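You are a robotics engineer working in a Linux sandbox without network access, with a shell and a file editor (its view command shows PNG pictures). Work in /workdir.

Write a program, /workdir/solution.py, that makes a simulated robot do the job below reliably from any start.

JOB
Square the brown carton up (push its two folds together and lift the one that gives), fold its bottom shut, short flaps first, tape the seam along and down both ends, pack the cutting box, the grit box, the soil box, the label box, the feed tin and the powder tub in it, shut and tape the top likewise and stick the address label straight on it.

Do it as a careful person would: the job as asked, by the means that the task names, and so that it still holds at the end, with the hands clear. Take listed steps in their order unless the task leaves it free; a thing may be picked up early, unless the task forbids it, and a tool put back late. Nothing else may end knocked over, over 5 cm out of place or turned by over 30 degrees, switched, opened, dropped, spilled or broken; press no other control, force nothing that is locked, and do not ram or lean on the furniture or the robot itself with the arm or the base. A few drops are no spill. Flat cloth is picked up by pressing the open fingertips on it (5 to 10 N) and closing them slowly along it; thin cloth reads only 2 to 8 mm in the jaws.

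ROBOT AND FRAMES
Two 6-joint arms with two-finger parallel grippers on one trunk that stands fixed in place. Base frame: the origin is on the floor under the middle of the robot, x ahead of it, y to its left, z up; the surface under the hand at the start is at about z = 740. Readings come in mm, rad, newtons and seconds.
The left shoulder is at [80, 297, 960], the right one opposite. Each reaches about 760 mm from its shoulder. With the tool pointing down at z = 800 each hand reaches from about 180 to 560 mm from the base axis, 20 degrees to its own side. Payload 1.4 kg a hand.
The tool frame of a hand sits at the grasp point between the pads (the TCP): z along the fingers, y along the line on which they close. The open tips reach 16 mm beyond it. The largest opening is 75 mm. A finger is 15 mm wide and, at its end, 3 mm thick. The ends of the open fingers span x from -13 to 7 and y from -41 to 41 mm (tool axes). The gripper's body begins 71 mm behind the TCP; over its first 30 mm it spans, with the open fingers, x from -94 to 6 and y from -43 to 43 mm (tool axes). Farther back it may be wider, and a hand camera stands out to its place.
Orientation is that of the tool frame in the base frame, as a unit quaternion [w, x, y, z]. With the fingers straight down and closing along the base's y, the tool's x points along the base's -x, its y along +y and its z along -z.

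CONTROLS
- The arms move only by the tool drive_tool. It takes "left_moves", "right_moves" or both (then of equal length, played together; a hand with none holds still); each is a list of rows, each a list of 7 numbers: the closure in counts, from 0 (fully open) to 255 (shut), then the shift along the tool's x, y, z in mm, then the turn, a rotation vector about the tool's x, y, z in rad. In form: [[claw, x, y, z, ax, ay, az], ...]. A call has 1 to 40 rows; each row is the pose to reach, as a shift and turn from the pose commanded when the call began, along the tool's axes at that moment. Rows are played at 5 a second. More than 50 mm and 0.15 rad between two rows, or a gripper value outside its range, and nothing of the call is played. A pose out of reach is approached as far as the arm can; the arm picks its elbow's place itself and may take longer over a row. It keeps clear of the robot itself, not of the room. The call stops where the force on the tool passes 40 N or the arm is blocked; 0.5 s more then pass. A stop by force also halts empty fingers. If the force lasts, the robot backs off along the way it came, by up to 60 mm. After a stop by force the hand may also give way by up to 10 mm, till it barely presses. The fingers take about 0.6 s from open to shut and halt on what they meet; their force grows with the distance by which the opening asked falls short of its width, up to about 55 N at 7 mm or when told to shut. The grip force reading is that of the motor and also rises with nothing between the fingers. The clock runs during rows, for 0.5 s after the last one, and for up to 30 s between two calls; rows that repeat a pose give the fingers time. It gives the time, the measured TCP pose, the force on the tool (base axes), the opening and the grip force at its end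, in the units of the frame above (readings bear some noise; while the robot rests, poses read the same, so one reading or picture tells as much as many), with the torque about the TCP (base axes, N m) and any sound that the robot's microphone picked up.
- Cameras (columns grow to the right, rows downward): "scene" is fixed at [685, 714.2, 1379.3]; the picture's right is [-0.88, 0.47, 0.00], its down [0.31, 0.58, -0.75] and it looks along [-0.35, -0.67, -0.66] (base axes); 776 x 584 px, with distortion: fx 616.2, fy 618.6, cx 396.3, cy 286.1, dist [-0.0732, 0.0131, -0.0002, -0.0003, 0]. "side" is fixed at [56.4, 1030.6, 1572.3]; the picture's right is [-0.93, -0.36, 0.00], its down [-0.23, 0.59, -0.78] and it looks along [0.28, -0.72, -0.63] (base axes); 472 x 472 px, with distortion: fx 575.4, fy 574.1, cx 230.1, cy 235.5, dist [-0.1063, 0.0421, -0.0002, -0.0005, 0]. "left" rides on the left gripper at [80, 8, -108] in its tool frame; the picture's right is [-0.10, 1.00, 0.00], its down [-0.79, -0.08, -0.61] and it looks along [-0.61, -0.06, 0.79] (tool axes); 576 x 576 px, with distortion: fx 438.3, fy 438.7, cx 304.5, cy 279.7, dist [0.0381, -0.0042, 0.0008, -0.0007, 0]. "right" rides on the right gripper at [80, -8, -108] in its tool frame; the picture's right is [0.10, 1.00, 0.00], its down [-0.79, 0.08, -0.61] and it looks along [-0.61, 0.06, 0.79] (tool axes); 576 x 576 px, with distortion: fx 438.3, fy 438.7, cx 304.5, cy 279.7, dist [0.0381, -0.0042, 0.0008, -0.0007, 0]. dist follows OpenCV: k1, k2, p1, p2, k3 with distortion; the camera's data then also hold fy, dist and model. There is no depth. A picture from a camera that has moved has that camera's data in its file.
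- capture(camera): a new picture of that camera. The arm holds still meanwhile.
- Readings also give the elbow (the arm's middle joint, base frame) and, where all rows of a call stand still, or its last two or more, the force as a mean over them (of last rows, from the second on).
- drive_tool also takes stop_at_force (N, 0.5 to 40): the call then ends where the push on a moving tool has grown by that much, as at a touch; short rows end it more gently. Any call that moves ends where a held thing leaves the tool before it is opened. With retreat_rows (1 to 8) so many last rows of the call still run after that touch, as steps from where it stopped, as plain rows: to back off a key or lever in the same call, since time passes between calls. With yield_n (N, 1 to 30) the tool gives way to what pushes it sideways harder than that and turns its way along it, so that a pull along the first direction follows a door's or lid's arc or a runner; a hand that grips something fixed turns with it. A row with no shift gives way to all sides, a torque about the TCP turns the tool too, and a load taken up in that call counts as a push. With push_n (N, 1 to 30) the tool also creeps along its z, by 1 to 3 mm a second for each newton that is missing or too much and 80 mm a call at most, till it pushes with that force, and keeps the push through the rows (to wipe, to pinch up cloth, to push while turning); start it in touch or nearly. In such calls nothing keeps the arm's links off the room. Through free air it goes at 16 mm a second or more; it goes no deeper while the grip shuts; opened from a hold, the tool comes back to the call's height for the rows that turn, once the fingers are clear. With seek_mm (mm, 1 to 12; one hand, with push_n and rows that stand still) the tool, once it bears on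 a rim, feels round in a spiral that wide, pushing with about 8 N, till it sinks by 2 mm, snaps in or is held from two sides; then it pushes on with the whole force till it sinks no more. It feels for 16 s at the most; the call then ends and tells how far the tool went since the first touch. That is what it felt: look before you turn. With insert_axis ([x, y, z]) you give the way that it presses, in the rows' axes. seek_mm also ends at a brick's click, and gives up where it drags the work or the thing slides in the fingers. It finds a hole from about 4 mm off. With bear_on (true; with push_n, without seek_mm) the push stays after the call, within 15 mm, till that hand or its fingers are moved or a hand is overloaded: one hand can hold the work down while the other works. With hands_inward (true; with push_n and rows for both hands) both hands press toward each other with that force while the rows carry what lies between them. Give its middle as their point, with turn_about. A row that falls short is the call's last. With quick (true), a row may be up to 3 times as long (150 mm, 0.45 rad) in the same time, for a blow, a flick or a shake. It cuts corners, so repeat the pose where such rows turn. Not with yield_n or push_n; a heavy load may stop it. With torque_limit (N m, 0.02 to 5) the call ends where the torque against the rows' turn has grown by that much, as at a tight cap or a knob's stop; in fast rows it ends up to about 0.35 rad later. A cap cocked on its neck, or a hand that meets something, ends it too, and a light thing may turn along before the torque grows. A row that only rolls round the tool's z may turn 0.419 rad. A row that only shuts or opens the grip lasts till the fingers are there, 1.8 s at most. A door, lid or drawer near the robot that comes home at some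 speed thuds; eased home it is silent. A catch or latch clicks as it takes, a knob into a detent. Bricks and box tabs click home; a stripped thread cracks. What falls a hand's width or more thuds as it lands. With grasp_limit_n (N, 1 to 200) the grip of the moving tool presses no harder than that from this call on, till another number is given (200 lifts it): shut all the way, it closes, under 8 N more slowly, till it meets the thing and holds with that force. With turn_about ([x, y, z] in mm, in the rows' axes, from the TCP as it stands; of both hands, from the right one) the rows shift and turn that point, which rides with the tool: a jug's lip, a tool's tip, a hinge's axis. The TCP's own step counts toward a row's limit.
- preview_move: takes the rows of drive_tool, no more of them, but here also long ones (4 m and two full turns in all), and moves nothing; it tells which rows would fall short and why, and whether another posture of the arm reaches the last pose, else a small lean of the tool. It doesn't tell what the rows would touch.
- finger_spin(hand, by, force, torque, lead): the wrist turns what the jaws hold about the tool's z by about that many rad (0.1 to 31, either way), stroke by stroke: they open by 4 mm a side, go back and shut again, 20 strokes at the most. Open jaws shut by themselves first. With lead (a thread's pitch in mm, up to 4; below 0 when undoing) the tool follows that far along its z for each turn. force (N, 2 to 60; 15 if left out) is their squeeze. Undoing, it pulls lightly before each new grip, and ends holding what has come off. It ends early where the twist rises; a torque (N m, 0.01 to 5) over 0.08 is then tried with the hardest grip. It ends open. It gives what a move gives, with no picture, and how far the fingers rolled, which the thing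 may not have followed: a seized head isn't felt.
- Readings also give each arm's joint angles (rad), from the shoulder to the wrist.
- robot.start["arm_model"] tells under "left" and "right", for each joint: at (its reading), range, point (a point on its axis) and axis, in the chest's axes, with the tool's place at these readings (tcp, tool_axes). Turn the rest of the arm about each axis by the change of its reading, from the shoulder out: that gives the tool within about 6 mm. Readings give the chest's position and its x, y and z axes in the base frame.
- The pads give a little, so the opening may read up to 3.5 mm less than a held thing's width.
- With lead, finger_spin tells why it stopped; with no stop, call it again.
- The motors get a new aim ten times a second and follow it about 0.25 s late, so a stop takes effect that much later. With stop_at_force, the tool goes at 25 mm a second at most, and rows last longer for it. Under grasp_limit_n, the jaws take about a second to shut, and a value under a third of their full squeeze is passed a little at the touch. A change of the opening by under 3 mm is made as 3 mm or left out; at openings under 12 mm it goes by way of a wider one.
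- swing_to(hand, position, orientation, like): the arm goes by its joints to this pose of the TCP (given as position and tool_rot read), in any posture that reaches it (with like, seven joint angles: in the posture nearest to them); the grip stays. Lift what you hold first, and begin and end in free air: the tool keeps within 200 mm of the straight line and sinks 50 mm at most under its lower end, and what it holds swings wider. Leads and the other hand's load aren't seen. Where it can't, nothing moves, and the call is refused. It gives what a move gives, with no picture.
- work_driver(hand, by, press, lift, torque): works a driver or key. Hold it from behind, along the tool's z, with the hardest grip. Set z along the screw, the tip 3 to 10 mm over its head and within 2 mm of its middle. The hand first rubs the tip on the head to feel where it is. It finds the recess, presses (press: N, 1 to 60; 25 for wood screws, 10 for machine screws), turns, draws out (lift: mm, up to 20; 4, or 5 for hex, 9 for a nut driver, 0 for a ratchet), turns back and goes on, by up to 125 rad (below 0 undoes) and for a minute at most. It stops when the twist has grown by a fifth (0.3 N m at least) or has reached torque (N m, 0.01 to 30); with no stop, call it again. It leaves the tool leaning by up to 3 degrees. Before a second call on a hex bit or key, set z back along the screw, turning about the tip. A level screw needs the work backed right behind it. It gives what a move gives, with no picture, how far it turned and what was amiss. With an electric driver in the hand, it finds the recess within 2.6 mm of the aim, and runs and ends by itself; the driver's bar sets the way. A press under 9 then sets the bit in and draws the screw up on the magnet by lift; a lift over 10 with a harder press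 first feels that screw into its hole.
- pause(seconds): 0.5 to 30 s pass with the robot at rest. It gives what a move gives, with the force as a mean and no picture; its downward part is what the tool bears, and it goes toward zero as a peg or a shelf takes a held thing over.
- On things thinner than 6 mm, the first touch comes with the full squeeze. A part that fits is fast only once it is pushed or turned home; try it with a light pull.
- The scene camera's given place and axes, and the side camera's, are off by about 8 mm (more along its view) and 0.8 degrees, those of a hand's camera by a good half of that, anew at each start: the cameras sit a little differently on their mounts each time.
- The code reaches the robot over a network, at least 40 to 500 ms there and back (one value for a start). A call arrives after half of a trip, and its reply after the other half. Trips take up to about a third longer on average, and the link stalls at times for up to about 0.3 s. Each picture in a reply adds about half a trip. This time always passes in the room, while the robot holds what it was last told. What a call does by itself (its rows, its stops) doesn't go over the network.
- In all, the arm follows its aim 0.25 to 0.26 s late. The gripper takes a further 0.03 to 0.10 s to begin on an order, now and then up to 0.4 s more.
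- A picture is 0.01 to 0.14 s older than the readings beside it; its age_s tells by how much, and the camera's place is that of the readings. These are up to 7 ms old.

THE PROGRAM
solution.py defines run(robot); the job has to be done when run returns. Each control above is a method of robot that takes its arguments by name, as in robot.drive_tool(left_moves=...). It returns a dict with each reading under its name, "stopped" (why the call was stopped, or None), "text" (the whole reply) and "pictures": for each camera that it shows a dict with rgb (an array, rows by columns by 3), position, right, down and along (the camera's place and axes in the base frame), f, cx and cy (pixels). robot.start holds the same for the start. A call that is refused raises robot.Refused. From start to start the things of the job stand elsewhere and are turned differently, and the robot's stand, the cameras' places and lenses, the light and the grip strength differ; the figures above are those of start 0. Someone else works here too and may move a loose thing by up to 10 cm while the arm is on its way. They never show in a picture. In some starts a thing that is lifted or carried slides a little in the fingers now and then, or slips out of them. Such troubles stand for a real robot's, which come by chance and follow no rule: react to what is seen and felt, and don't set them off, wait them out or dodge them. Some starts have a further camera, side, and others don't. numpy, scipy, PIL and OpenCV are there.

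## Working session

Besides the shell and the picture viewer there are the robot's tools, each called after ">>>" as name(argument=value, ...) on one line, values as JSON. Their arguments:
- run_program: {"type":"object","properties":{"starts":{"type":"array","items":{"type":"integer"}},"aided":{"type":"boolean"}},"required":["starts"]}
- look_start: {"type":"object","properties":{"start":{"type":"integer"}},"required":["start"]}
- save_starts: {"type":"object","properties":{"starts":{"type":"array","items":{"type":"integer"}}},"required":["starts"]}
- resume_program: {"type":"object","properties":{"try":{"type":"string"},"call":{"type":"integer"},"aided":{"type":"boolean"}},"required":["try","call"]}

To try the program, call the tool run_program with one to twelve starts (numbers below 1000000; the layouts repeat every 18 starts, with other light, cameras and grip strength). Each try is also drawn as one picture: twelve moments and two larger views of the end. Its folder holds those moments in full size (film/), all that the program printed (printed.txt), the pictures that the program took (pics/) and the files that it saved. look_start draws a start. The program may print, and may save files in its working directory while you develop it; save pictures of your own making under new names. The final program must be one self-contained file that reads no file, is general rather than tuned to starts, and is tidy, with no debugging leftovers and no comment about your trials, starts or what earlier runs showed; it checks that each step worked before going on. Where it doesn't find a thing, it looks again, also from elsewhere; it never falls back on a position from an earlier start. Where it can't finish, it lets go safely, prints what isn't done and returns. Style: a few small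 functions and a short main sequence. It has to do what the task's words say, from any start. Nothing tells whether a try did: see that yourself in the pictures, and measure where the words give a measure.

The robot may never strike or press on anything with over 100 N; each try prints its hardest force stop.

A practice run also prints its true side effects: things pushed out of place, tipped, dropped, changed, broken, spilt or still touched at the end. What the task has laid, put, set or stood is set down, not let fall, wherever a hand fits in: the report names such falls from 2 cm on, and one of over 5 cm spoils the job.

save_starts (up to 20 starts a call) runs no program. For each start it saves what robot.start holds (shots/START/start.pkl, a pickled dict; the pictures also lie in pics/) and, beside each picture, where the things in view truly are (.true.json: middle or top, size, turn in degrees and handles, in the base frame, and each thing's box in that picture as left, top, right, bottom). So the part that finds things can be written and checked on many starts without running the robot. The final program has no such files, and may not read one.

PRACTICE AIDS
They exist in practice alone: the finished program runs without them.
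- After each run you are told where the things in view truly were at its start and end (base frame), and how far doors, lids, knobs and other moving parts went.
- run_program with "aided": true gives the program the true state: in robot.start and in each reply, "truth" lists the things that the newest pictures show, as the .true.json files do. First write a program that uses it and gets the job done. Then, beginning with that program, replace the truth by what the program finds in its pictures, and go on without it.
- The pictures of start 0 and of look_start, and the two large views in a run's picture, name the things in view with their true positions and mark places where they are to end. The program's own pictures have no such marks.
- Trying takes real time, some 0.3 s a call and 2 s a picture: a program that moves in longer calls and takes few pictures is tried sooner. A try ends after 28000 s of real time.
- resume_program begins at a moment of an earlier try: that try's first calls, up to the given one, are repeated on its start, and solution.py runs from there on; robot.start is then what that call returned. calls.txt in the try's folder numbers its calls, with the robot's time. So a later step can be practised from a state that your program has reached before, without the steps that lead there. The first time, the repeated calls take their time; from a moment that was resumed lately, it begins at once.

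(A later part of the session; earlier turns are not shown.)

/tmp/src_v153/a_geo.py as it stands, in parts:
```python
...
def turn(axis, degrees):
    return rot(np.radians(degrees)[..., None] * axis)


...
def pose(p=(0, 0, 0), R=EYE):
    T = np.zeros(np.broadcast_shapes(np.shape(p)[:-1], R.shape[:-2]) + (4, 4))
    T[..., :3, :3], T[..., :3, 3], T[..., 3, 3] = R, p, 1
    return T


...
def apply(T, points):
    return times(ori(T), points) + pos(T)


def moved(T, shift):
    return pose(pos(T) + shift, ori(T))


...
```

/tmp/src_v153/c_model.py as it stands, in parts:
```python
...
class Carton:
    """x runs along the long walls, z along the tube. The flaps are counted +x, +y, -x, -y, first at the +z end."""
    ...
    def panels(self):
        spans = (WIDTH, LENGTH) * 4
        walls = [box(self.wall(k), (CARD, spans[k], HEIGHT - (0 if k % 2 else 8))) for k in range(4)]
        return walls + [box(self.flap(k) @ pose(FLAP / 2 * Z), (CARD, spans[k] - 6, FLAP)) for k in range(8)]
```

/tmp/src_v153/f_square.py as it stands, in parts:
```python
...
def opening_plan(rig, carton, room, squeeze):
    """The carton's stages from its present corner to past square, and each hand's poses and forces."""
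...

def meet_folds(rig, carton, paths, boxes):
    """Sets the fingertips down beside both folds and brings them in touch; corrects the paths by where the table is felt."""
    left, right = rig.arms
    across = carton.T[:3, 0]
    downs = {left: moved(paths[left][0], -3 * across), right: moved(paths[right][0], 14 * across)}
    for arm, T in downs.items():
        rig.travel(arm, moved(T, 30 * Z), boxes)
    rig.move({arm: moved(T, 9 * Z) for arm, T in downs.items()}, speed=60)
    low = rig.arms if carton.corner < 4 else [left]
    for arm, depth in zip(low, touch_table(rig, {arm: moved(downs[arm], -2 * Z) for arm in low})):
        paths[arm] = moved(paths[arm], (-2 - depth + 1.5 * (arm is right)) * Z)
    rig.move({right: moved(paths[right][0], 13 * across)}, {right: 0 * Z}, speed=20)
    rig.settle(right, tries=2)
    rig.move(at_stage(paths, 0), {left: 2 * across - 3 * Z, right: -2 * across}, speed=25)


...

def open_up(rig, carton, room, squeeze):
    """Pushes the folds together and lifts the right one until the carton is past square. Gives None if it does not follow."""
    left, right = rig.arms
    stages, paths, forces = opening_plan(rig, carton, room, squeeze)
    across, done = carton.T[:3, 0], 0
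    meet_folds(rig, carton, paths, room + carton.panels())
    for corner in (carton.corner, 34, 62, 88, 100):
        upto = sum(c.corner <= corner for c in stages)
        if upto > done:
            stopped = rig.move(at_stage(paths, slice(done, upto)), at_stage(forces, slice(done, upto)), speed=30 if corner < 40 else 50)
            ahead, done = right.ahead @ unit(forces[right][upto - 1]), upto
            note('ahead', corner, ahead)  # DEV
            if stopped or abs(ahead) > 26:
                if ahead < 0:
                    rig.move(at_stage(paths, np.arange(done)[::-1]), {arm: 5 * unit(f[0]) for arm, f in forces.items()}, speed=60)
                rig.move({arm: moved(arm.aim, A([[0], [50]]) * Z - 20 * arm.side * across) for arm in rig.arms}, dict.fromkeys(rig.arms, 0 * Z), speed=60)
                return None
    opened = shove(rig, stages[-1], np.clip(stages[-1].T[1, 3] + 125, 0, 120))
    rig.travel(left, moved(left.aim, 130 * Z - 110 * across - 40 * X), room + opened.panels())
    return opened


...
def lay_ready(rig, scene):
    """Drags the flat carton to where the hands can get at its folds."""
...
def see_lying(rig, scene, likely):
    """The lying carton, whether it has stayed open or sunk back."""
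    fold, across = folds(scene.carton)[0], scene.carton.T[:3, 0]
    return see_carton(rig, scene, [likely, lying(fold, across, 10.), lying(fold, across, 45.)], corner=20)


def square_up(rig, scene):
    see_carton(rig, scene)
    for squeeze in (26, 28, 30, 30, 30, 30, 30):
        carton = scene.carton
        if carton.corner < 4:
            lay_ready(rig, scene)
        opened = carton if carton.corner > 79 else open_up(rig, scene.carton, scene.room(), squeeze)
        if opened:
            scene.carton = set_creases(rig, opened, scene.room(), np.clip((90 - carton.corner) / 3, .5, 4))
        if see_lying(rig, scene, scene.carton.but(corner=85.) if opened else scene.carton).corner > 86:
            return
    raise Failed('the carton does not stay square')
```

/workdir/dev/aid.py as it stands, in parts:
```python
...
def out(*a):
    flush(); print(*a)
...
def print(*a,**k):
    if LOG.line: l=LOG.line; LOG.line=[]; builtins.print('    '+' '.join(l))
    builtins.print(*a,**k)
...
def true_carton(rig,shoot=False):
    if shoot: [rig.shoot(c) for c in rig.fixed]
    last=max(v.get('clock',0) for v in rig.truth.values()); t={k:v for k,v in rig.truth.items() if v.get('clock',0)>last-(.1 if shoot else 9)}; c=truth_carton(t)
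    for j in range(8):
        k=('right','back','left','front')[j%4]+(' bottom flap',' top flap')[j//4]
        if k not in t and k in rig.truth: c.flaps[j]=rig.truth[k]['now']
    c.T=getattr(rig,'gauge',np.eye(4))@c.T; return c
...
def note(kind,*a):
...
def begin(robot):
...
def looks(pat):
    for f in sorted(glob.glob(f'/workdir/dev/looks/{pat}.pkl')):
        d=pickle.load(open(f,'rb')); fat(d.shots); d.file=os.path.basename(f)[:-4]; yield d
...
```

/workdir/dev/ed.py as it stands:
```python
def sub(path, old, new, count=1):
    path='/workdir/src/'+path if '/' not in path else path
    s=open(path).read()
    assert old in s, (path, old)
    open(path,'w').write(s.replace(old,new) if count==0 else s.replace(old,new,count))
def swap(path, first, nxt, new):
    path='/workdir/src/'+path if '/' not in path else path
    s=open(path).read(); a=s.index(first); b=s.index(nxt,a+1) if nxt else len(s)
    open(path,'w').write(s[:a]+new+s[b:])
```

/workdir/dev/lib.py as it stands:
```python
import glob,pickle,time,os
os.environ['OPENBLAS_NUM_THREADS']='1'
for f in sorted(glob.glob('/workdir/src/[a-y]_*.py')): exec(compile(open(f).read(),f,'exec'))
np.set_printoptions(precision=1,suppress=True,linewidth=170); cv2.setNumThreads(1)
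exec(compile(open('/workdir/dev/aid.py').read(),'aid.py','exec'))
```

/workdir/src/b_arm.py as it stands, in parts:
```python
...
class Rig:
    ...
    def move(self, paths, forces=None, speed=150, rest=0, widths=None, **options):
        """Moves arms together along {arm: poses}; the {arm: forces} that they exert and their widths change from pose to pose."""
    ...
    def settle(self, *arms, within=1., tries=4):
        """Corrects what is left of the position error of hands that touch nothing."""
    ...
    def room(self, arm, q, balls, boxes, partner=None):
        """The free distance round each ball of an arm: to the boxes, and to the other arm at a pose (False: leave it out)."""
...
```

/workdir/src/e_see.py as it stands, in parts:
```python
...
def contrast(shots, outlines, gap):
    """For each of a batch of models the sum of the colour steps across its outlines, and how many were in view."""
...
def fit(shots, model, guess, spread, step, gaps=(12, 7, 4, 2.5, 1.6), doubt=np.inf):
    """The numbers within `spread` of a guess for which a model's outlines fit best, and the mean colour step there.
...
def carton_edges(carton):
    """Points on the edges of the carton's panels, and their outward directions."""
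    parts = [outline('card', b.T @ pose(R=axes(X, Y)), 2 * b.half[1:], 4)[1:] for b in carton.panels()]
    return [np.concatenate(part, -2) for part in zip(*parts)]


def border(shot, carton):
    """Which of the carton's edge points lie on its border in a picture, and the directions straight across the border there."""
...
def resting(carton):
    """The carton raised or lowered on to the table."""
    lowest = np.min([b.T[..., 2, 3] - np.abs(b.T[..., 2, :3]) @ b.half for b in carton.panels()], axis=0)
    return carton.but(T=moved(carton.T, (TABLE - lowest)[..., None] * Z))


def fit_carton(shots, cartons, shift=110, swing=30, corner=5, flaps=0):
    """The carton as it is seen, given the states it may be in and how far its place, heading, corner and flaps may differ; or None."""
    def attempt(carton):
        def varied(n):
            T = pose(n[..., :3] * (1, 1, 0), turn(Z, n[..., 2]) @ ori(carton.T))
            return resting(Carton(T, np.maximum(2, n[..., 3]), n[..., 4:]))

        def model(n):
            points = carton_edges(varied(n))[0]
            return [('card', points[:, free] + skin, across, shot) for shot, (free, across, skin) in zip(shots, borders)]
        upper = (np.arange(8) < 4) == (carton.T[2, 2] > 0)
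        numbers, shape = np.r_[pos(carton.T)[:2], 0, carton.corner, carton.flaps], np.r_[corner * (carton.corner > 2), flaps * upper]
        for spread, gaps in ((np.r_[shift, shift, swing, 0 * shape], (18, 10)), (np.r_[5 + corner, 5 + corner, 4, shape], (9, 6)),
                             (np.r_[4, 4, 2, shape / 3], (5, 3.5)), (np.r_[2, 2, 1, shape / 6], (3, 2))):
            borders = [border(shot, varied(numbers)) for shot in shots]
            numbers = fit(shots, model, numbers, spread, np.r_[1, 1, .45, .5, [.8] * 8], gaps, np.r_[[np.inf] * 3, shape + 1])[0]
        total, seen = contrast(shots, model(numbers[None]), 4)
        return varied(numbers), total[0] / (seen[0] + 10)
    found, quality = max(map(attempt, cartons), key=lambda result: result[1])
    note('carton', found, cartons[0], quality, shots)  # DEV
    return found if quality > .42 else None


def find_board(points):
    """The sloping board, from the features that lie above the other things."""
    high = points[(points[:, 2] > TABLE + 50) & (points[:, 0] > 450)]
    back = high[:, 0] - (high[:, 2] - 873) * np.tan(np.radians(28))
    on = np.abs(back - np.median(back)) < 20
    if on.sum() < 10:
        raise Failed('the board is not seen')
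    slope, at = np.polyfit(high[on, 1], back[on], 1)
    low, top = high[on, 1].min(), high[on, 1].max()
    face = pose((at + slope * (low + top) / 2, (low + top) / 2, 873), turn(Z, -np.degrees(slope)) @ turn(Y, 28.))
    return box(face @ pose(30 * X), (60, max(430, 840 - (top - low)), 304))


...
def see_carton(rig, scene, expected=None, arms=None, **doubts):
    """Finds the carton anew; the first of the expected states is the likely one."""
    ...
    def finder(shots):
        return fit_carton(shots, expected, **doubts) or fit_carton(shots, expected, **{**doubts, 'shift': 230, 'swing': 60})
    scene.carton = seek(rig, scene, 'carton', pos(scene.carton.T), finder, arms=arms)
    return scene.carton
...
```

```bash
cd /workdir; cat dev/log* | cut -c1-250; f=$(grep -l '=== 08-5974' /tmp/logs153/log*); cut -c1-500 $f | sed -n '/^1 sq/,/^2 /p'
```

```text
=== load 08-5974_1_75_130.00_243.2_249.8.pkl 130.00_243.4_249.8
    c81 c90 tip:5 routel:0 router:0
426 -131 747 h78 k2 [100] r 384 -311 753 e-4 -1 0 r1 F1 0 -1 w58
428 -121 747 h78 k2 [106] l 471 75 742 e3 1 0 r0 F3 4 5 w0 | r 392 -293 753 e1 4 0 r1 F1 -3 0 w58
428 -122 747 h78 k2 [110] l 473 70 740 e5 -5 -2 r1 F8 24 6 w0 | r 391 -295 752 e0 2 -1 r0 F-4 -24 2 w60
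    [ahead 2 2]
427 -121 752 h78 k2 [114] l 473 70 740 e5 -5 -2 r1 F7 23 8 w0 | r 389 -295 763 e-2 2 -5 r1 F-5 -23 -1 w60
428 -121 760 h78 k2 [118] l 473 71 741 e5 -3 -1 r1 F1 14 9 w0 | r 391 -293 779 e0 1 -1 r1 F-3 -16 -2 w59
428 -120 769 h78 k2 [122] l 475 73 742 e7 -1 -1 r1 F7 9 6 w0 | r 393 -290 796 e0 -4 -5 r1 F-3 -11 -1 w59
429 -114 786 h78 k2 [126] l 475 76 742 e7 2 -1 r1 F2 10 2 w0 | r 395 -281 829 e-2 -13 -7 r3 F-2 -12 -1 w58
    [ahead 34 -10]
431 -103 800 h78 k2 [130] l 479 82 742 e11 8 -1 r2 F4 11 5 w0 | r 397 -265 858 e-6 -24 -10 r5 F-2 -12 0 w59
433 -87 809 h76 k2 [134] l 489 92 741 e20 18 -1 r4 F4 12 5 w0 | r 395 -245 875 e-14 -37 -15 r9 F-4 -14 2 w59
    [ahead 62 -23]
438 -72 814 h74 k2 [138] l 503 101 741 e35 27 -1 r7 F4 14 7 w0 | r 393 -225 883 e-23 -50 -19 r13 F-8 -14 4 w59
441 -65 813 h73 k2 [142] l 510 107 741 e42 33 -1 r9 F4 12 7 w0 | r 393 -216 879 e-30 -72 -29 r18 F-8 -17 5 w59
    [ahead 88 -7]
439 -56 809 h71 k2 [146] l 514 113 741 e46 39 -1 r10 F5 11 7 w0 | r 383 -206 868 e-46 -92 -37 r24 F-9 -18 4 w59
    [ahead 100 24]
436 -58 802 h70 k2 [150] r 377 -210 854 e-52 -96 -51 r27 F-8 -15 4 w59 | l 514 113 741 e46 39 -1 r10 F5 12 7 w0
436 -58 802 h70 k2 [154] r 376 -210 853 e-53 -96 -52 r27 F-5 -15 5 w59 | l 514 113 742 e46 39 0 r10 F7 11 4 w0
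438 -52 801 h71 k2 [158] l 513 122 741 e42 36 -2 r10 F4 8 2 w0
435 -47 800 h74 k2 [162] l 502 131 744 e31 41 -20 r9 F5 9 -4 w0
436 -46 800 h74 k2 [166] l 501 130 743 e32 50 -21 r11 F2 12 0 w0
436 -45 805 h74 k2 [170] l 502 129 743 e33 49 -21 r11 F5 14 -1 w0 | r 388 -199 861 e-41 -85 -44 r24 F-4 -13 2 w59
421 -130 812 h71 k2 [174] l 494 37 743 e44 52 -21 r13 F1 16 -1 w0 | r 368 -281 878 e-41 -73 -28 r20 F-1 -12 5 w59
421 -133 806 h72 k2 [178] l 494 37 743 e44 51 -21 r13 F1 16 1 w0 | r 367 -286 865 e-42 -78 -40 r22 F-5 -12 4 w59
415 -112 811 h78 k2 [182] l 469 72 759 e9 38 -35 r9 F5 5 -6 w0 | r 382 -273 862 e-27 -65 -44 r18 F-3 -7 2 w58
    routel:0
<lib.Carton object at 0x7fd7bda33470>
1 square_up @75
    c81 c90 tip:5 [ahead 2 2] [ahead 34 -13] [ahead 62 -27]
  c110 at 429 -117 h77 k2 | guess -3 -15 -1 r0 | seen -1 0 -1 r0 k0 q75/4
    tip:6 [ahead 2 3] [ahead 34 -12] [ahead 62 -27]
  c130 at 430 -103 h77 k2 | guess -1 -14 -1 r0 | seen -1 -1 -1 r0 k0 q76/4
    c139 tip:5 <149 stopped in row 12 (right hand): the arm was blocked> [ahead 2 13]
  c158 at 412 -98 h77 k2 | guess 4 -33 -1 r4 | seen 0 0 -1 r0 k0 q78/4
    c167 tip:5 <178 stopped in row 12 (right hand): the arm was blocked> [ahead 2 13]
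  c187 at 406 -95 h77 k2 | guess 2 -32 -1 r3 | seen 0 -1 -1 r0 k0 q79/4
    c196 tip:5 <207 stopped in row 12 (right hand): the arm was blocked> [ahead 2 13]
  c216 at 407 -103 h76 k2 | guess 5 -30 -1 r4 | seen 0 0 -1 r0 k0 q79/4
    c225 tip:5 <236 stopped in row 12 (right hand): the arm was blocked> [ahead 2 13] c245 tip:6 <256 stopped in row 12 (right hand): the arm was blocked> [ahead 2 13]
  c265 at 413 -93 h76 k2 | guess 2 -32 -1 r4 | seen 0 0 -1 r0 k0 q80/4
Trouble: the carton does not stay square
    c273 c279 c288 [ahead 2 1] [ahead 34 -13] [ahead 62 -33]
  c309 at 409 -120 h82 k2 | guess -3 -11 0 r0 | seen 0 0 0 r0 k0 q77/4
    [ahead 2 3] [ahead 34 4] [ahead 62 3] [ahead 88 3] [ahead 100 1]
  c338 at 400 -143 h82 k88 f[0 0 0 0 0 0 0 0] | guess 7 6 1 r0 | seen 0 -1 0 r0 k0 q75/4
2 stand_on_end @339
```

```bash
cd /workdir/dev; cat > exp.py <<'E'
from lib import *
def run(robot):
    rig,scene,i=begin(robot)
    see_carton(rig,scene); lay_ready(rig,scene)
    left,right=rig.arms
    for h,hl in ((0,3.5),(5,3.5),(7,3.5),(9,3.5),(3,3.5)):
        carton=scene.carton; room=scene.room()
        stages,paths,forces=opening_plan(rig,carton,room,26)
        across=carton.T[:3,0]
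        paths[right][0]=moved(paths[right][0],0*Z)
        meet_folds(rig,carton,paths,room+carton.panels())
        rig.move({right:moved(paths[right][0],6*across)},{right:0*Z},speed=25)
        rig.move({right:moved(paths[right][0],6*across+h*Z)},speed=25); rig.settle(right,tries=3,within=.7)
        z0=apply(right.T,(-1,-29,16))[2]-TABLE
        P={left:paths[left][0],right:moved(paths[right][0],h*Z)}
        rig.move(P,{left:2*across-3*Z,right:-2*across},speed=25)
        res=[]
        for F in (8,12,16,20,24):
            rig.move(P,{a:f[0]*F/26 if a is right else F*across-7*Z for a,f in forces.items()},rest=1)
            Q={left:P[left],right:moved(P[right],8*Z)}
            rig.move(Q,speed=25,rest=1)
            t=true_carton(rig,True); res.append(f'F{F} k{t.corner:.1f} z{t.T[2,3]-740:.0f} tip{apply(right.T,(-1,-29,16))[2]-TABLE:.0f}')
            if t.corner>8: break
            rig.move(P,speed=25,rest=1)
        out(h,f'z0 {z0:.1f}',' | '.join(res))
        rig.move({a:a.aim for a in rig.arms},dict.fromkeys(rig.arms,0*Z))
        rig.move({arm: moved(arm.aim, A([[0], [50]]) * Z - 20 * arm.side * across) for arm in rig.arms}, speed=60)
        see_lying(rig,scene,scene.carton); out('after',scene.carton.corner)
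E
rm -f log* ../pics/a.png
```

```text
(no output)
```

>>> resume_program(try="153_start44", call=75, aided=true)

```text
start 44: the program ran to its end; ended at 403 s after 254 calls; force stops 0; side effects: none; picture: runs/157_start44/film.png
truly, at the start (base frame, mm): brown carton middle [486.0, -33.0, 742.0], turned -108.0 degrees; cutting box middle [404.0, 311.0, 760.0], turned 5.0 degrees; brown carton inside top [444.0, -19.0, 828.0], turned -108.0 degrees; grit box middle [399.0, 203.0, 759.0], turned -82.0 degrees; soil box middle [487.0, 405.0, 760.0], turned -9.0 degrees; label box middle [524.0, 255.0, 752.0], turned 12.0 degrees; feed tin middle [362.0, 410.0, 759.0], turned 39.0 degrees; powder tub middle [618.0, 302.0, 760.0], turned 150.0 degrees; address label middle [658.0, -227.0, 815.0], turned -101.0 degrees; brown carton back bottom flap middle [344.0, -165.0, 752.0], turned to 0.0 degrees (shut 90.0, open 0.0); brown carton front bottom flap middle [397.0, -4.0, 742.0], turned to 0.0 degrees (shut 90.0, open 0.0); brown carton left bottom flap middle [412.0, 28.0, 749.0], turned to 0.0 degrees (shut 90.0, open 0.0); brown carton back wall middle [433.0, -194.0, 752.0], turned to 178.0 degrees (shut 90.0, open 0.0); brown carton left wall middle [497.0, 0.0, 749.0], turned to 2.0 degrees (shut 90.0, open 0.0); brown carton back top flap middle [522.0, -224.0, 752.0], turned to 0.0 degrees (shut 90.0, open 0.0); brown carton front top flap middle [575.0, -62.0, 742.0], turned to 0.0 degrees (shut 90.0, open 0.0)
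truly, at the end (base frame, mm): brown carton middle [431.0, -79.0, 742.0], turned -96.0 degrees; cutting box middle [404.0, 311.0, 760.0], turned 5.0 degrees; brown carton inside top [386.0, -74.0, 828.0], turned -96.0 degrees; grit box middle [399.0, 203.0, 759.0], turned -82.0 degrees; soil box middle [487.0, 405.0, 760.0], turned -9.0 degrees; label box middle [524.0, 255.0, 752.0], turned 12.0 degrees; feed tin middle [362.0, 410.0, 759.0], turned 39.0 degrees; powder tub middle [618.0, 302.0, 760.0], turned 150.0 degrees; address label middle [658.0, -227.0, 815.0], turned -101.0 degrees; brown carton left bottom flap middle [345.0, -34.0, 749.0], turned to 0.0 degrees (shut 90.0, open 0.0); brown carton back bottom flap middle [320.0, -238.0, 752.0], turned to 0.0 degrees (shut 90.0, open 0.0); brown carton front bottom flap middle [337.0, -69.0, 742.0], turned to 0.1 degrees (shut 90.0, open 0.0); brown carton left wall middle [434.0, -44.0, 749.0], turned to 2.0 degrees (shut 90.0, open 0.0); brown carton back wall middle [413.0, -248.0, 752.0], turned to 178.0 degrees (shut 90.0, open 0.0); brown carton left top flap middle [524.0, -53.0, 749.0], turned to 0.0 degrees (shut 90.0, open 0.0); brown carton right top flap middle [499.0, -292.0, 745.0], turned to 0.0 degrees (shut 90.0, open 0.0)
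truly, parts that move: brown carton back bottom flap turns from 90 (shut) to 0 (open) degrees: 0 at the start, 0 to 0 on the way, 0 at the end; brown carton front bottom flap turns from 90 (shut) to 0 (open) degrees: 0 at the start, 0 to 0.1 on the way, 0.1 at the end; brown carton left bottom flap turns from 90 (shut) to 0 (open) degrees: 0 at the start, 0 to 0 on the way, 0 at the end; brown carton back wall turns from 90 (shut) to 0 (open) degrees: 178 at the start, 176.8 to 178 on the way, 178 at the end; brown carton left wall turns from 90 (shut) to 0 (open) degrees: 2 at the start, 2 to 3.2 on the way, 2 at the end; brown carton back top flap turns from 90 (shut) to 0 (open) degrees: 0 at the start, 0 to 0 on the way, 0 at the end; brown carton front top flap turns from 90 (shut) to 0 (open) degrees: 0 at the start, 0 to 0.1 on the way, 0.1 at the end; brown carton right wall turns from 90 (shut) to 0 (open) degrees: 2 at the start, 2 to 3.2 on the way, 2 at the end
```

```bash
cd /workdir; cat dev/log* | cut -c1-250; for d in /tmp/logs1*; do cat $d/log*; done | awk '/^===/{t=$2} /^1 square/{f=1;n=0;next} /^2 stand/{if(f)print t,n; f=0} f{n+=gsub(/\[ahead 2 /,"")}' | tr '\n' ';'
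```

```text
=== load 08-5974_1_75_130.00_243.2_249.8.pkl 130.00_243.4_249.8
    c81 c90 tip:5
0 z0 3.9 F8 k2.0 z9 tip8 | F12 k2.0 z9 tip8 | F16 k2.0 z9 tip8 | F20 k2.0 z10 tip9 | F24 k2.0 z9 tip8
  c136 at 428 -122 h78 k2 | guess -1 -9 -1 r0 | seen -1 0 -1 r0 k0 q76/4
after 2.0
    tip:5
5 z0 9.9 F8 k2.0 z8 tip14 | F12 k2.7 z8 tip14 | F16 k3.1 z8 tip15 | F20 k2.9 z8 tip14 | F24 k3.2 z8 tip14
  c185 at 428 -110 h77 k2 | guess 0 -11 -1 r1 | seen -1 0 -1 r0 k0 q74/4
after 2.0
    tip:5
7 z0 10.5 F8 k2.0 z8 tip17 | F12 k2.7 z8 tip15 | F16 k2.7 z8 tip15 | F20 k3.2 z8 tip16 | F24 k2.9 z8 tip15
  c234 at 429 -100 h77 k2 | guess -2 -10 -1 r0 | seen -1 -1 -1 r0 k0 q76/4
after 2.0
    tip:5
9 z0 14.2 F8 k2.0 z7 tip27 | F12 k2.0 z7 tip34 | F16 k2.0 z7 tip37 | F20 k2.0 z7 tip47 | F24 k2.0 z7 tip54
  c282 at 410 -169 h85 k2 | guess 18 68 -1 r8 | seen -1 0 -1 r0 k0 q74/4
after 2.0
3 z0 6.7 F8 k2.0 z9 tip13 | F12 k2.0 z9 tip10 | F16 k2.0 z9 tip10 | F20 k2.0 z9 tip11 | F24 k2.0 z9 tip11
  c329 at 411 -160 h84 k2 | guess -2 -9 -1 r0 | seen 0 0 -1 r0 k0 q76/4
after 2.0
17-677 1;04-6170 1;00-7086 1;01-1839 1;13-6671 1;07-7001 1;06--1532 1;10-1567 1;07-5000 1;09-1396 1;13-2602 1;08-5974 9;
```

```bash
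cd /workdir/dev; cat > /tmp/e.py <<'E'
from ed import *
sub('f_square.py','def meet_folds(rig, carton, paths, boxes):','def meet_folds(rig, carton, paths, boxes, rise):')
sub('f_square.py','1.5 * (arm is right)','rise * (arm is right)')
sub('f_square.py','def open_up(rig, carton, room, squeeze):','def open_up(rig, carton, room, squeeze, rise):')
sub('f_square.py','meet_folds(rig, carton, paths, room + carton.panels())','meet_folds(rig, carton, paths, room + carton.panels(), rise)')
sub('f_square.py','if stopped or abs(ahead) > 26:','if stopped or not -17 < ahead < 26:')
sub('f_square.py','''    see_carton(rig, scene)
    for squeeze in (26, 28, 30, 30, 30, 30, 30):''','''    """Opens the flat carton; stiff creases give sooner to a fingertip that is raised to the fold's own height."""
    see_carton(rig, scene)
    for squeeze, rise in ((26, 1.5), (24, 7), (24, 8.5), (27, 5.5), (27, 1.5), (26, 7)):''')
sub('f_square.py','scene.room(), squeeze)\n        if opened','scene.room(), squeeze, rise)\n        if opened')
swap('e_see.py','def fit_carton','def find_board','''def fit_carton(shots, cartons, shift=110, swing=30, corner=5, flaps=0, tilt=0):
    """The carton as it is seen, given the states it may be in and how far its place, heading, corner and flaps may differ; or None.

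    With a tilt, one of its long sides may be up on something; it is still given as level.
    """
    def attempt(carton):
        def varied(n):
            T = pose(n[..., :3] * (1, 1, 0), turn(Z, n[..., 2]) @ ori(carton.T) @ turn(X, n[..., 3]))
            return resting(Carton(T, np.maximum(2, n[..., 4]), n[..., 5:]))

        def model(n):
            points = carton_edges(varied(n))[0]
            return [('card', points[:, free] + skin, across, shot) for shot, (free, across, skin) in zip(shots, borders)]
        upper = (np.arange(8) < 4) == (carton.T[2, 2] > 0)
        numbers, shape = np.r_[pos(carton.T)[:2], 0, 0, carton.corner, carton.flaps], np.r_[tilt, corner * (carton.corner > 2), flaps * upper]
        for spread, gaps in ((np.r_[shift, shift, swing, tilt, 0 * shape[1:]], (18, 10)), (np.r_[5 + corner, 5 + corner, 4, shape], (9, 6)),
                             (np.r_[4, 4, 2, shape / 3], (5, 3.5)), (np.r_[2, 2, 1, shape / 6], (3, 2))):
            borders = [border(shot, varied(numbers)) for shot in shots]
            numbers = fit(shots, model, numbers, spread, np.r_[1, 1, .45, .5, .5, [.8] * 8], gaps, np.r_[[np.inf] * 4, shape[1:] + 1])[0]
        total, seen = contrast(shots, model(numbers[None]), 4)
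        return varied(numbers * (np.arange(13) != 3)), total[0] / (seen[0] + 10)
    found, quality = max(map(attempt, cartons), key=lambda result: result[1])
    note('carton', found, cartons[0], quality, shots)  # DEV
    return found if quality > .42 else None


''')
sub('e_see.py','''        return fit_carton(shots, expected, **doubts) or fit_carton(shots, expected, **{**doubts, 'shift': 230, 'swing': 60})
''','''        for more in ({}, {'shift': 230, 'swing': 60}, {'shift': 110, 'tilt': 22}):
            found = fit_carton(shots, expected, **{**doubts, **more})
            if found:
                return found
''')
E
PYTHONPATH=. python3 /tmp/e.py; cat > t21.py <<'E'
from lib import *
import lib
lib.note=lambda k,*a: k=='carton' and print('  q',round(a[2],2),pos(a[0].T),a[0].flaps,a[0].corner)
for d in list(looks('13-2602_0307*'))+list(looks('13-2602_0313*')):
    t=time.time(); print(pos(d.true.T)); fit_carton(d.shots,[d.guess],flaps=10); print(time.time()-t); fit_carton(d.shots,[d.guess],flaps=10,tilt=22); print(time.time()-t)
E
python3 t21.py;  printf 'from lib import *\ndef run(robot):\n    play(robot,stop=3)\n' > exp.py; rm -f log*
```

```text
[476.8  -9.9 813.3]
  q 0.38 [473.7 -19.5 792.3] [ 90.   90.   90.   90.    0.8 -13.9  -8.7  -6.1] 91.74530743532102
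1.0889627933502197
  q 0.78 [478.2 -10.2 792.3] [90.  90.  90.  90.  -0.8  1.5  2.8  1.3] 91.16365986790896
2.8998301029205322
[476.7 -10.1 813.3]
  q 0.4 [474.2 -13.2 792.3] [ 90.   90.   90.   90.    2.8 -16.1 -10.5  -8.5] 91.2252206713086
1.7179832458496094
  q 0.79 [478.4  -8.9 792.3] [90.  90.  90.  90.  -0.7  1.6  2.1  2.1] 91.29038446709612
4.288645505905151
```

>>> resume_program(try="153_start44", call=75, aided=true)

```text
start 44: the program ran to its end; ended at 263 s after 69 calls; force stops 0; side effects: none; picture: runs/158_start44/film.png
truly, at the start (base frame, mm): brown carton middle [486.0, -33.0, 742.0], turned -108.0 degrees; cutting box middle [404.0, 311.0, 760.0], turned 5.0 degrees; brown carton inside top [444.0, -19.0, 828.0], turned -108.0 degrees; grit box middle [399.0, 203.0, 759.0], turned -82.0 degrees; soil box middle [487.0, 405.0, 760.0], turned -9.0 degrees; label box middle [524.0, 255.0, 752.0], turned 12.0 degrees; feed tin middle [362.0, 410.0, 759.0], turned 39.0 degrees; powder tub middle [618.0, 302.0, 760.0], turned 150.0 degrees; address label middle [658.0, -227.0, 815.0], turned -101.0 degrees; brown carton back bottom flap middle [344.0, -165.0, 752.0], turned to 0.0 degrees (shut 90.0, open 0.0); brown carton front bottom flap middle [397.0, -4.0, 742.0], turned to 0.0 degrees (shut 90.0, open 0.0); brown carton left bottom flap middle [412.0, 28.0, 749.0], turned to 0.0 degrees (shut 90.0, open 0.0); brown carton back wall middle [433.0, -194.0, 752.0], turned to 178.0 degrees (shut 90.0, open 0.0); brown carton left wall middle [497.0, 0.0, 749.0], turned to 2.0 degrees (shut 90.0, open 0.0); brown carton back top flap middle [522.0, -224.0, 752.0], turned to 0.0 degrees (shut 90.0, open 0.0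); brown carton front top flap middle [575.0, -62.0, 742.0], turned to 0.0 degrees (shut 90.0, open 0.0)
truly, at the end (base frame, mm): brown carton middle [376.0, -131.0, 876.0], turned -42.0 degrees; cutting box middle [404.0, 311.0, 760.0], turned 5.0 degrees; brown carton inside top [434.0, -67.0, 921.0], turned -42.0 degrees; grit box middle [399.0, 203.0, 759.0], turned -82.0 degrees; soil box middle [487.0, 405.0, 760.0], turned -9.0 degrees; label box middle [524.0, 255.0, 752.0], turned 12.0 degrees; feed tin middle [362.0, 410.0, 759.0], turned 39.0 degrees; powder tub middle [618.0, 302.0, 760.0], turned 150.0 degrees; address label middle [658.0, -227.0, 815.0], turned -101.0 degrees; brown carton left bottom flap middle [351.0, 9.0, 966.0], turned to 9.0 degrees (shut 90.0, open 0.0); brown carton front bottom flap middle [376.0, -131.0, 970.0], turned to 0.2 degrees (shut 90.0, open 0.0); brown carton back bottom flap middle [496.0, -6.0, 970.0], turned to 0.5 degrees (shut 90.0, open 0.0); brown carton left wall middle [346.0, 14.0, 876.0], turned to 88.2 degrees (shut 90.0, open 0.0); brown carton right bottom flap middle [526.0, -150.0, 966.0], turned to 1.3 degrees (shut 90.0, open 0.0); brown carton back wall middle [497.0, -6.0, 876.0], turned to 91.8 degrees (shut 90.0, open 0.0); brown carton left top flap middle [346.0, 14.0, 787.0], turned to 0.0 degrees (shut 90.0, open 0.0)
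truly, parts that move: brown carton back bottom flap turns from 90 (shut) to 0 (open) degrees: 0 at the start, 0 to 1.1 on the way, 0.5 at the end; brown carton front bottom flap turns from 90 (shut) to 0 (open) degrees: 0 at the start, 0 to 0.2 on the way, 0.2 at the end; brown carton left bottom flap turns from 90 (shut) to 0 (open) degrees: 0 at the start, 0 to 21.8 on the way, 9 at the end; brown carton back wall turns from 90 (shut) to 0 (open) degrees: 178 at the start, 45 to 178 on the way, 91.8 at the end; brown carton left wall turns from 90 (shut) to 0 (open) degrees: 2 at the start, 2 to 135 on the way, 88.2 at the end; brown carton back top flap turns from 90 (shut) to 0 (open) degrees: 0 at the start, 0 to 0 on the way, -0 at the end; brown carton front top flap turns from 90 (shut) to 0 (open) degrees: 0 at the start, 0 to 1 on the way, 1 at the end; brown carton right wall turns from 90 (shut) to 0 (open) degrees: 2 at the start, 2 to 93.7 on the way, 93 at the end
```

```bash
cd /workdir; cat dev/log* | cut -c1-350
```

```text
=== load 08-5974_1_75_130.00_243.2_249.8.pkl 130.00_243.4_249.8
1 square_up @75
    c81 c90 tip:5 [ahead 2 1] [ahead 34 1] [ahead 62 6] [ahead 88 3] [ahead 100 1]
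  c119 at 417 -143 h78 k88 f[0 0 0 0 0 0 0 0] | guess 8 7 0 r0 | seen 1 0 0 r0 k0 q81/4
2 stand_on_end @120
  c143 at 425 -65 h138 k88 f[1 0 9 0 0 0 0 1] | guess -14 15 0 r0 | seen 1 1 0 r0 k0 f[0 -1 2 3] q75/4
DONE 
  end @144 sim 263 real 103 cpu 9 mem 226
```

```bash
cd /workdir; ls; cat dev/exp.py; cat solution.py | head -30; wc -l src/*.py; cat dev/build.py; cat dev/show.py
```

```text
dev
pics
runs
shots
solution.py
src
start0
tab.py
from lib import *
def run(robot):
    play(robot,stop=3)
import sys; sys.path.insert(0,'/workdir/dev')
def run(robot):
    import contextlib, traceback, os
    with open(f'/workdir/dev/log_{os.getpid()}.txt','a',buffering=1) as f, contextlib.redirect_stdout(f):
        try:
            import exp
            exp.run(robot)
        except Exception: traceback.print_exc(file=f)
   224 src/a_geo.py
   331 src/b_arm.py
    38 src/c_model.py
   215 src/d_calib.py
   303 src/e_see.py
   240 src/f_square.py
   190 src/g_turn.py
   126 src/h_shut.py
   255 src/i_tape.py
   268 src/j_pack.py
   129 src/k_label.py
    58 src/l_job.py
  2377 total
import glob,re,sys
s=''.join(open(f).read() for f in sorted(glob.glob('/workdir/src/[a-y]_*.py')))
if 'dev' not in sys.argv: s=''.join(l for l in s.splitlines(True) if not l.rstrip().endswith('# DEV'))
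s=re.sub(r'\n+(# -{20,} )',r'\n\n\n\1',s).rstrip()+'\n'
open(sys.argv[1] if len(sys.argv)>1 else '/workdir/solution.py','w').write(s); print(len(s.splitlines()),'lines')
import glob,re,sys
for f in sorted(glob.glob('/workdir/dev/log*.txt')):
    s=open(f).read()
    s=re.sub(r'\[tape( [5-9]{2}){8}\]','[T]',s); s=re.sub(r'\[gun [^\]]*\] ?',lambda m:m[0] if max(map(abs,map(int,m[0].strip('[] ').split()[1:5])))>6 else '',s)
    s=re.sub(r' ?c\d+(\([^)]*\))?(?= |\n)(?! at)','',s); s=re.sub(r' ?\b\w+>?:\d(\([^)]*\))?(?= |\n)','',s); s=re.sub(r' ?\[[a-z ]+ \d+ e-?[0-5] -?[0-5] -?[0-5] q\d+/\d+\]','',s)
    s=re.sub(r'  c\d+ at[^\n]*seen -?[0-3] -?[0-3] -?[0-4] r[01] [^\n]*\n',lambda m:'' if max(map(abs,map(int,re.search(r'guess (\S+) (\S+)',m[0]).groups())))<25 else m[0],s)
    s=re.sub(r'(left|right) hand the arm would meet the (other arm|robot.s body)',lambda m:m[1][0]+('-arm' if 'other' in m[2] else '-body'),s)
    s=re.sub(r'(\[ahead [^\]]*\] ?){5}',lambda m:m[0] if max(abs(int(x)) for x in re.findall(r'(-?\d+)\]',m[0]))>10 else '',s); s=re.sub(r'(\[(align|board)[^\]]*\] ?)|c55 at.*\n|\[wall -?\d( -?\d+ rip)?\] ?|<\d+ snap> ?| real.*|roll:\d+\(136 -57 48\)| cams| y-?\d+ worst','',s)
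    s=re.sub(r'((<\d+ [lr]-\w+> ?){3})(<\d+ [lr]-\w+> ?)+',r'\1.. ',s); s=re.sub(r'\] \[feel','',s)
    s=re.sub(r'\n(\d+) \w+ @',r' |\1@',s); s=re.sub(r'\n? {2,}',' ',s); s=re.sub(r'\n\s*\n','\n',s); print(s.strip())
```

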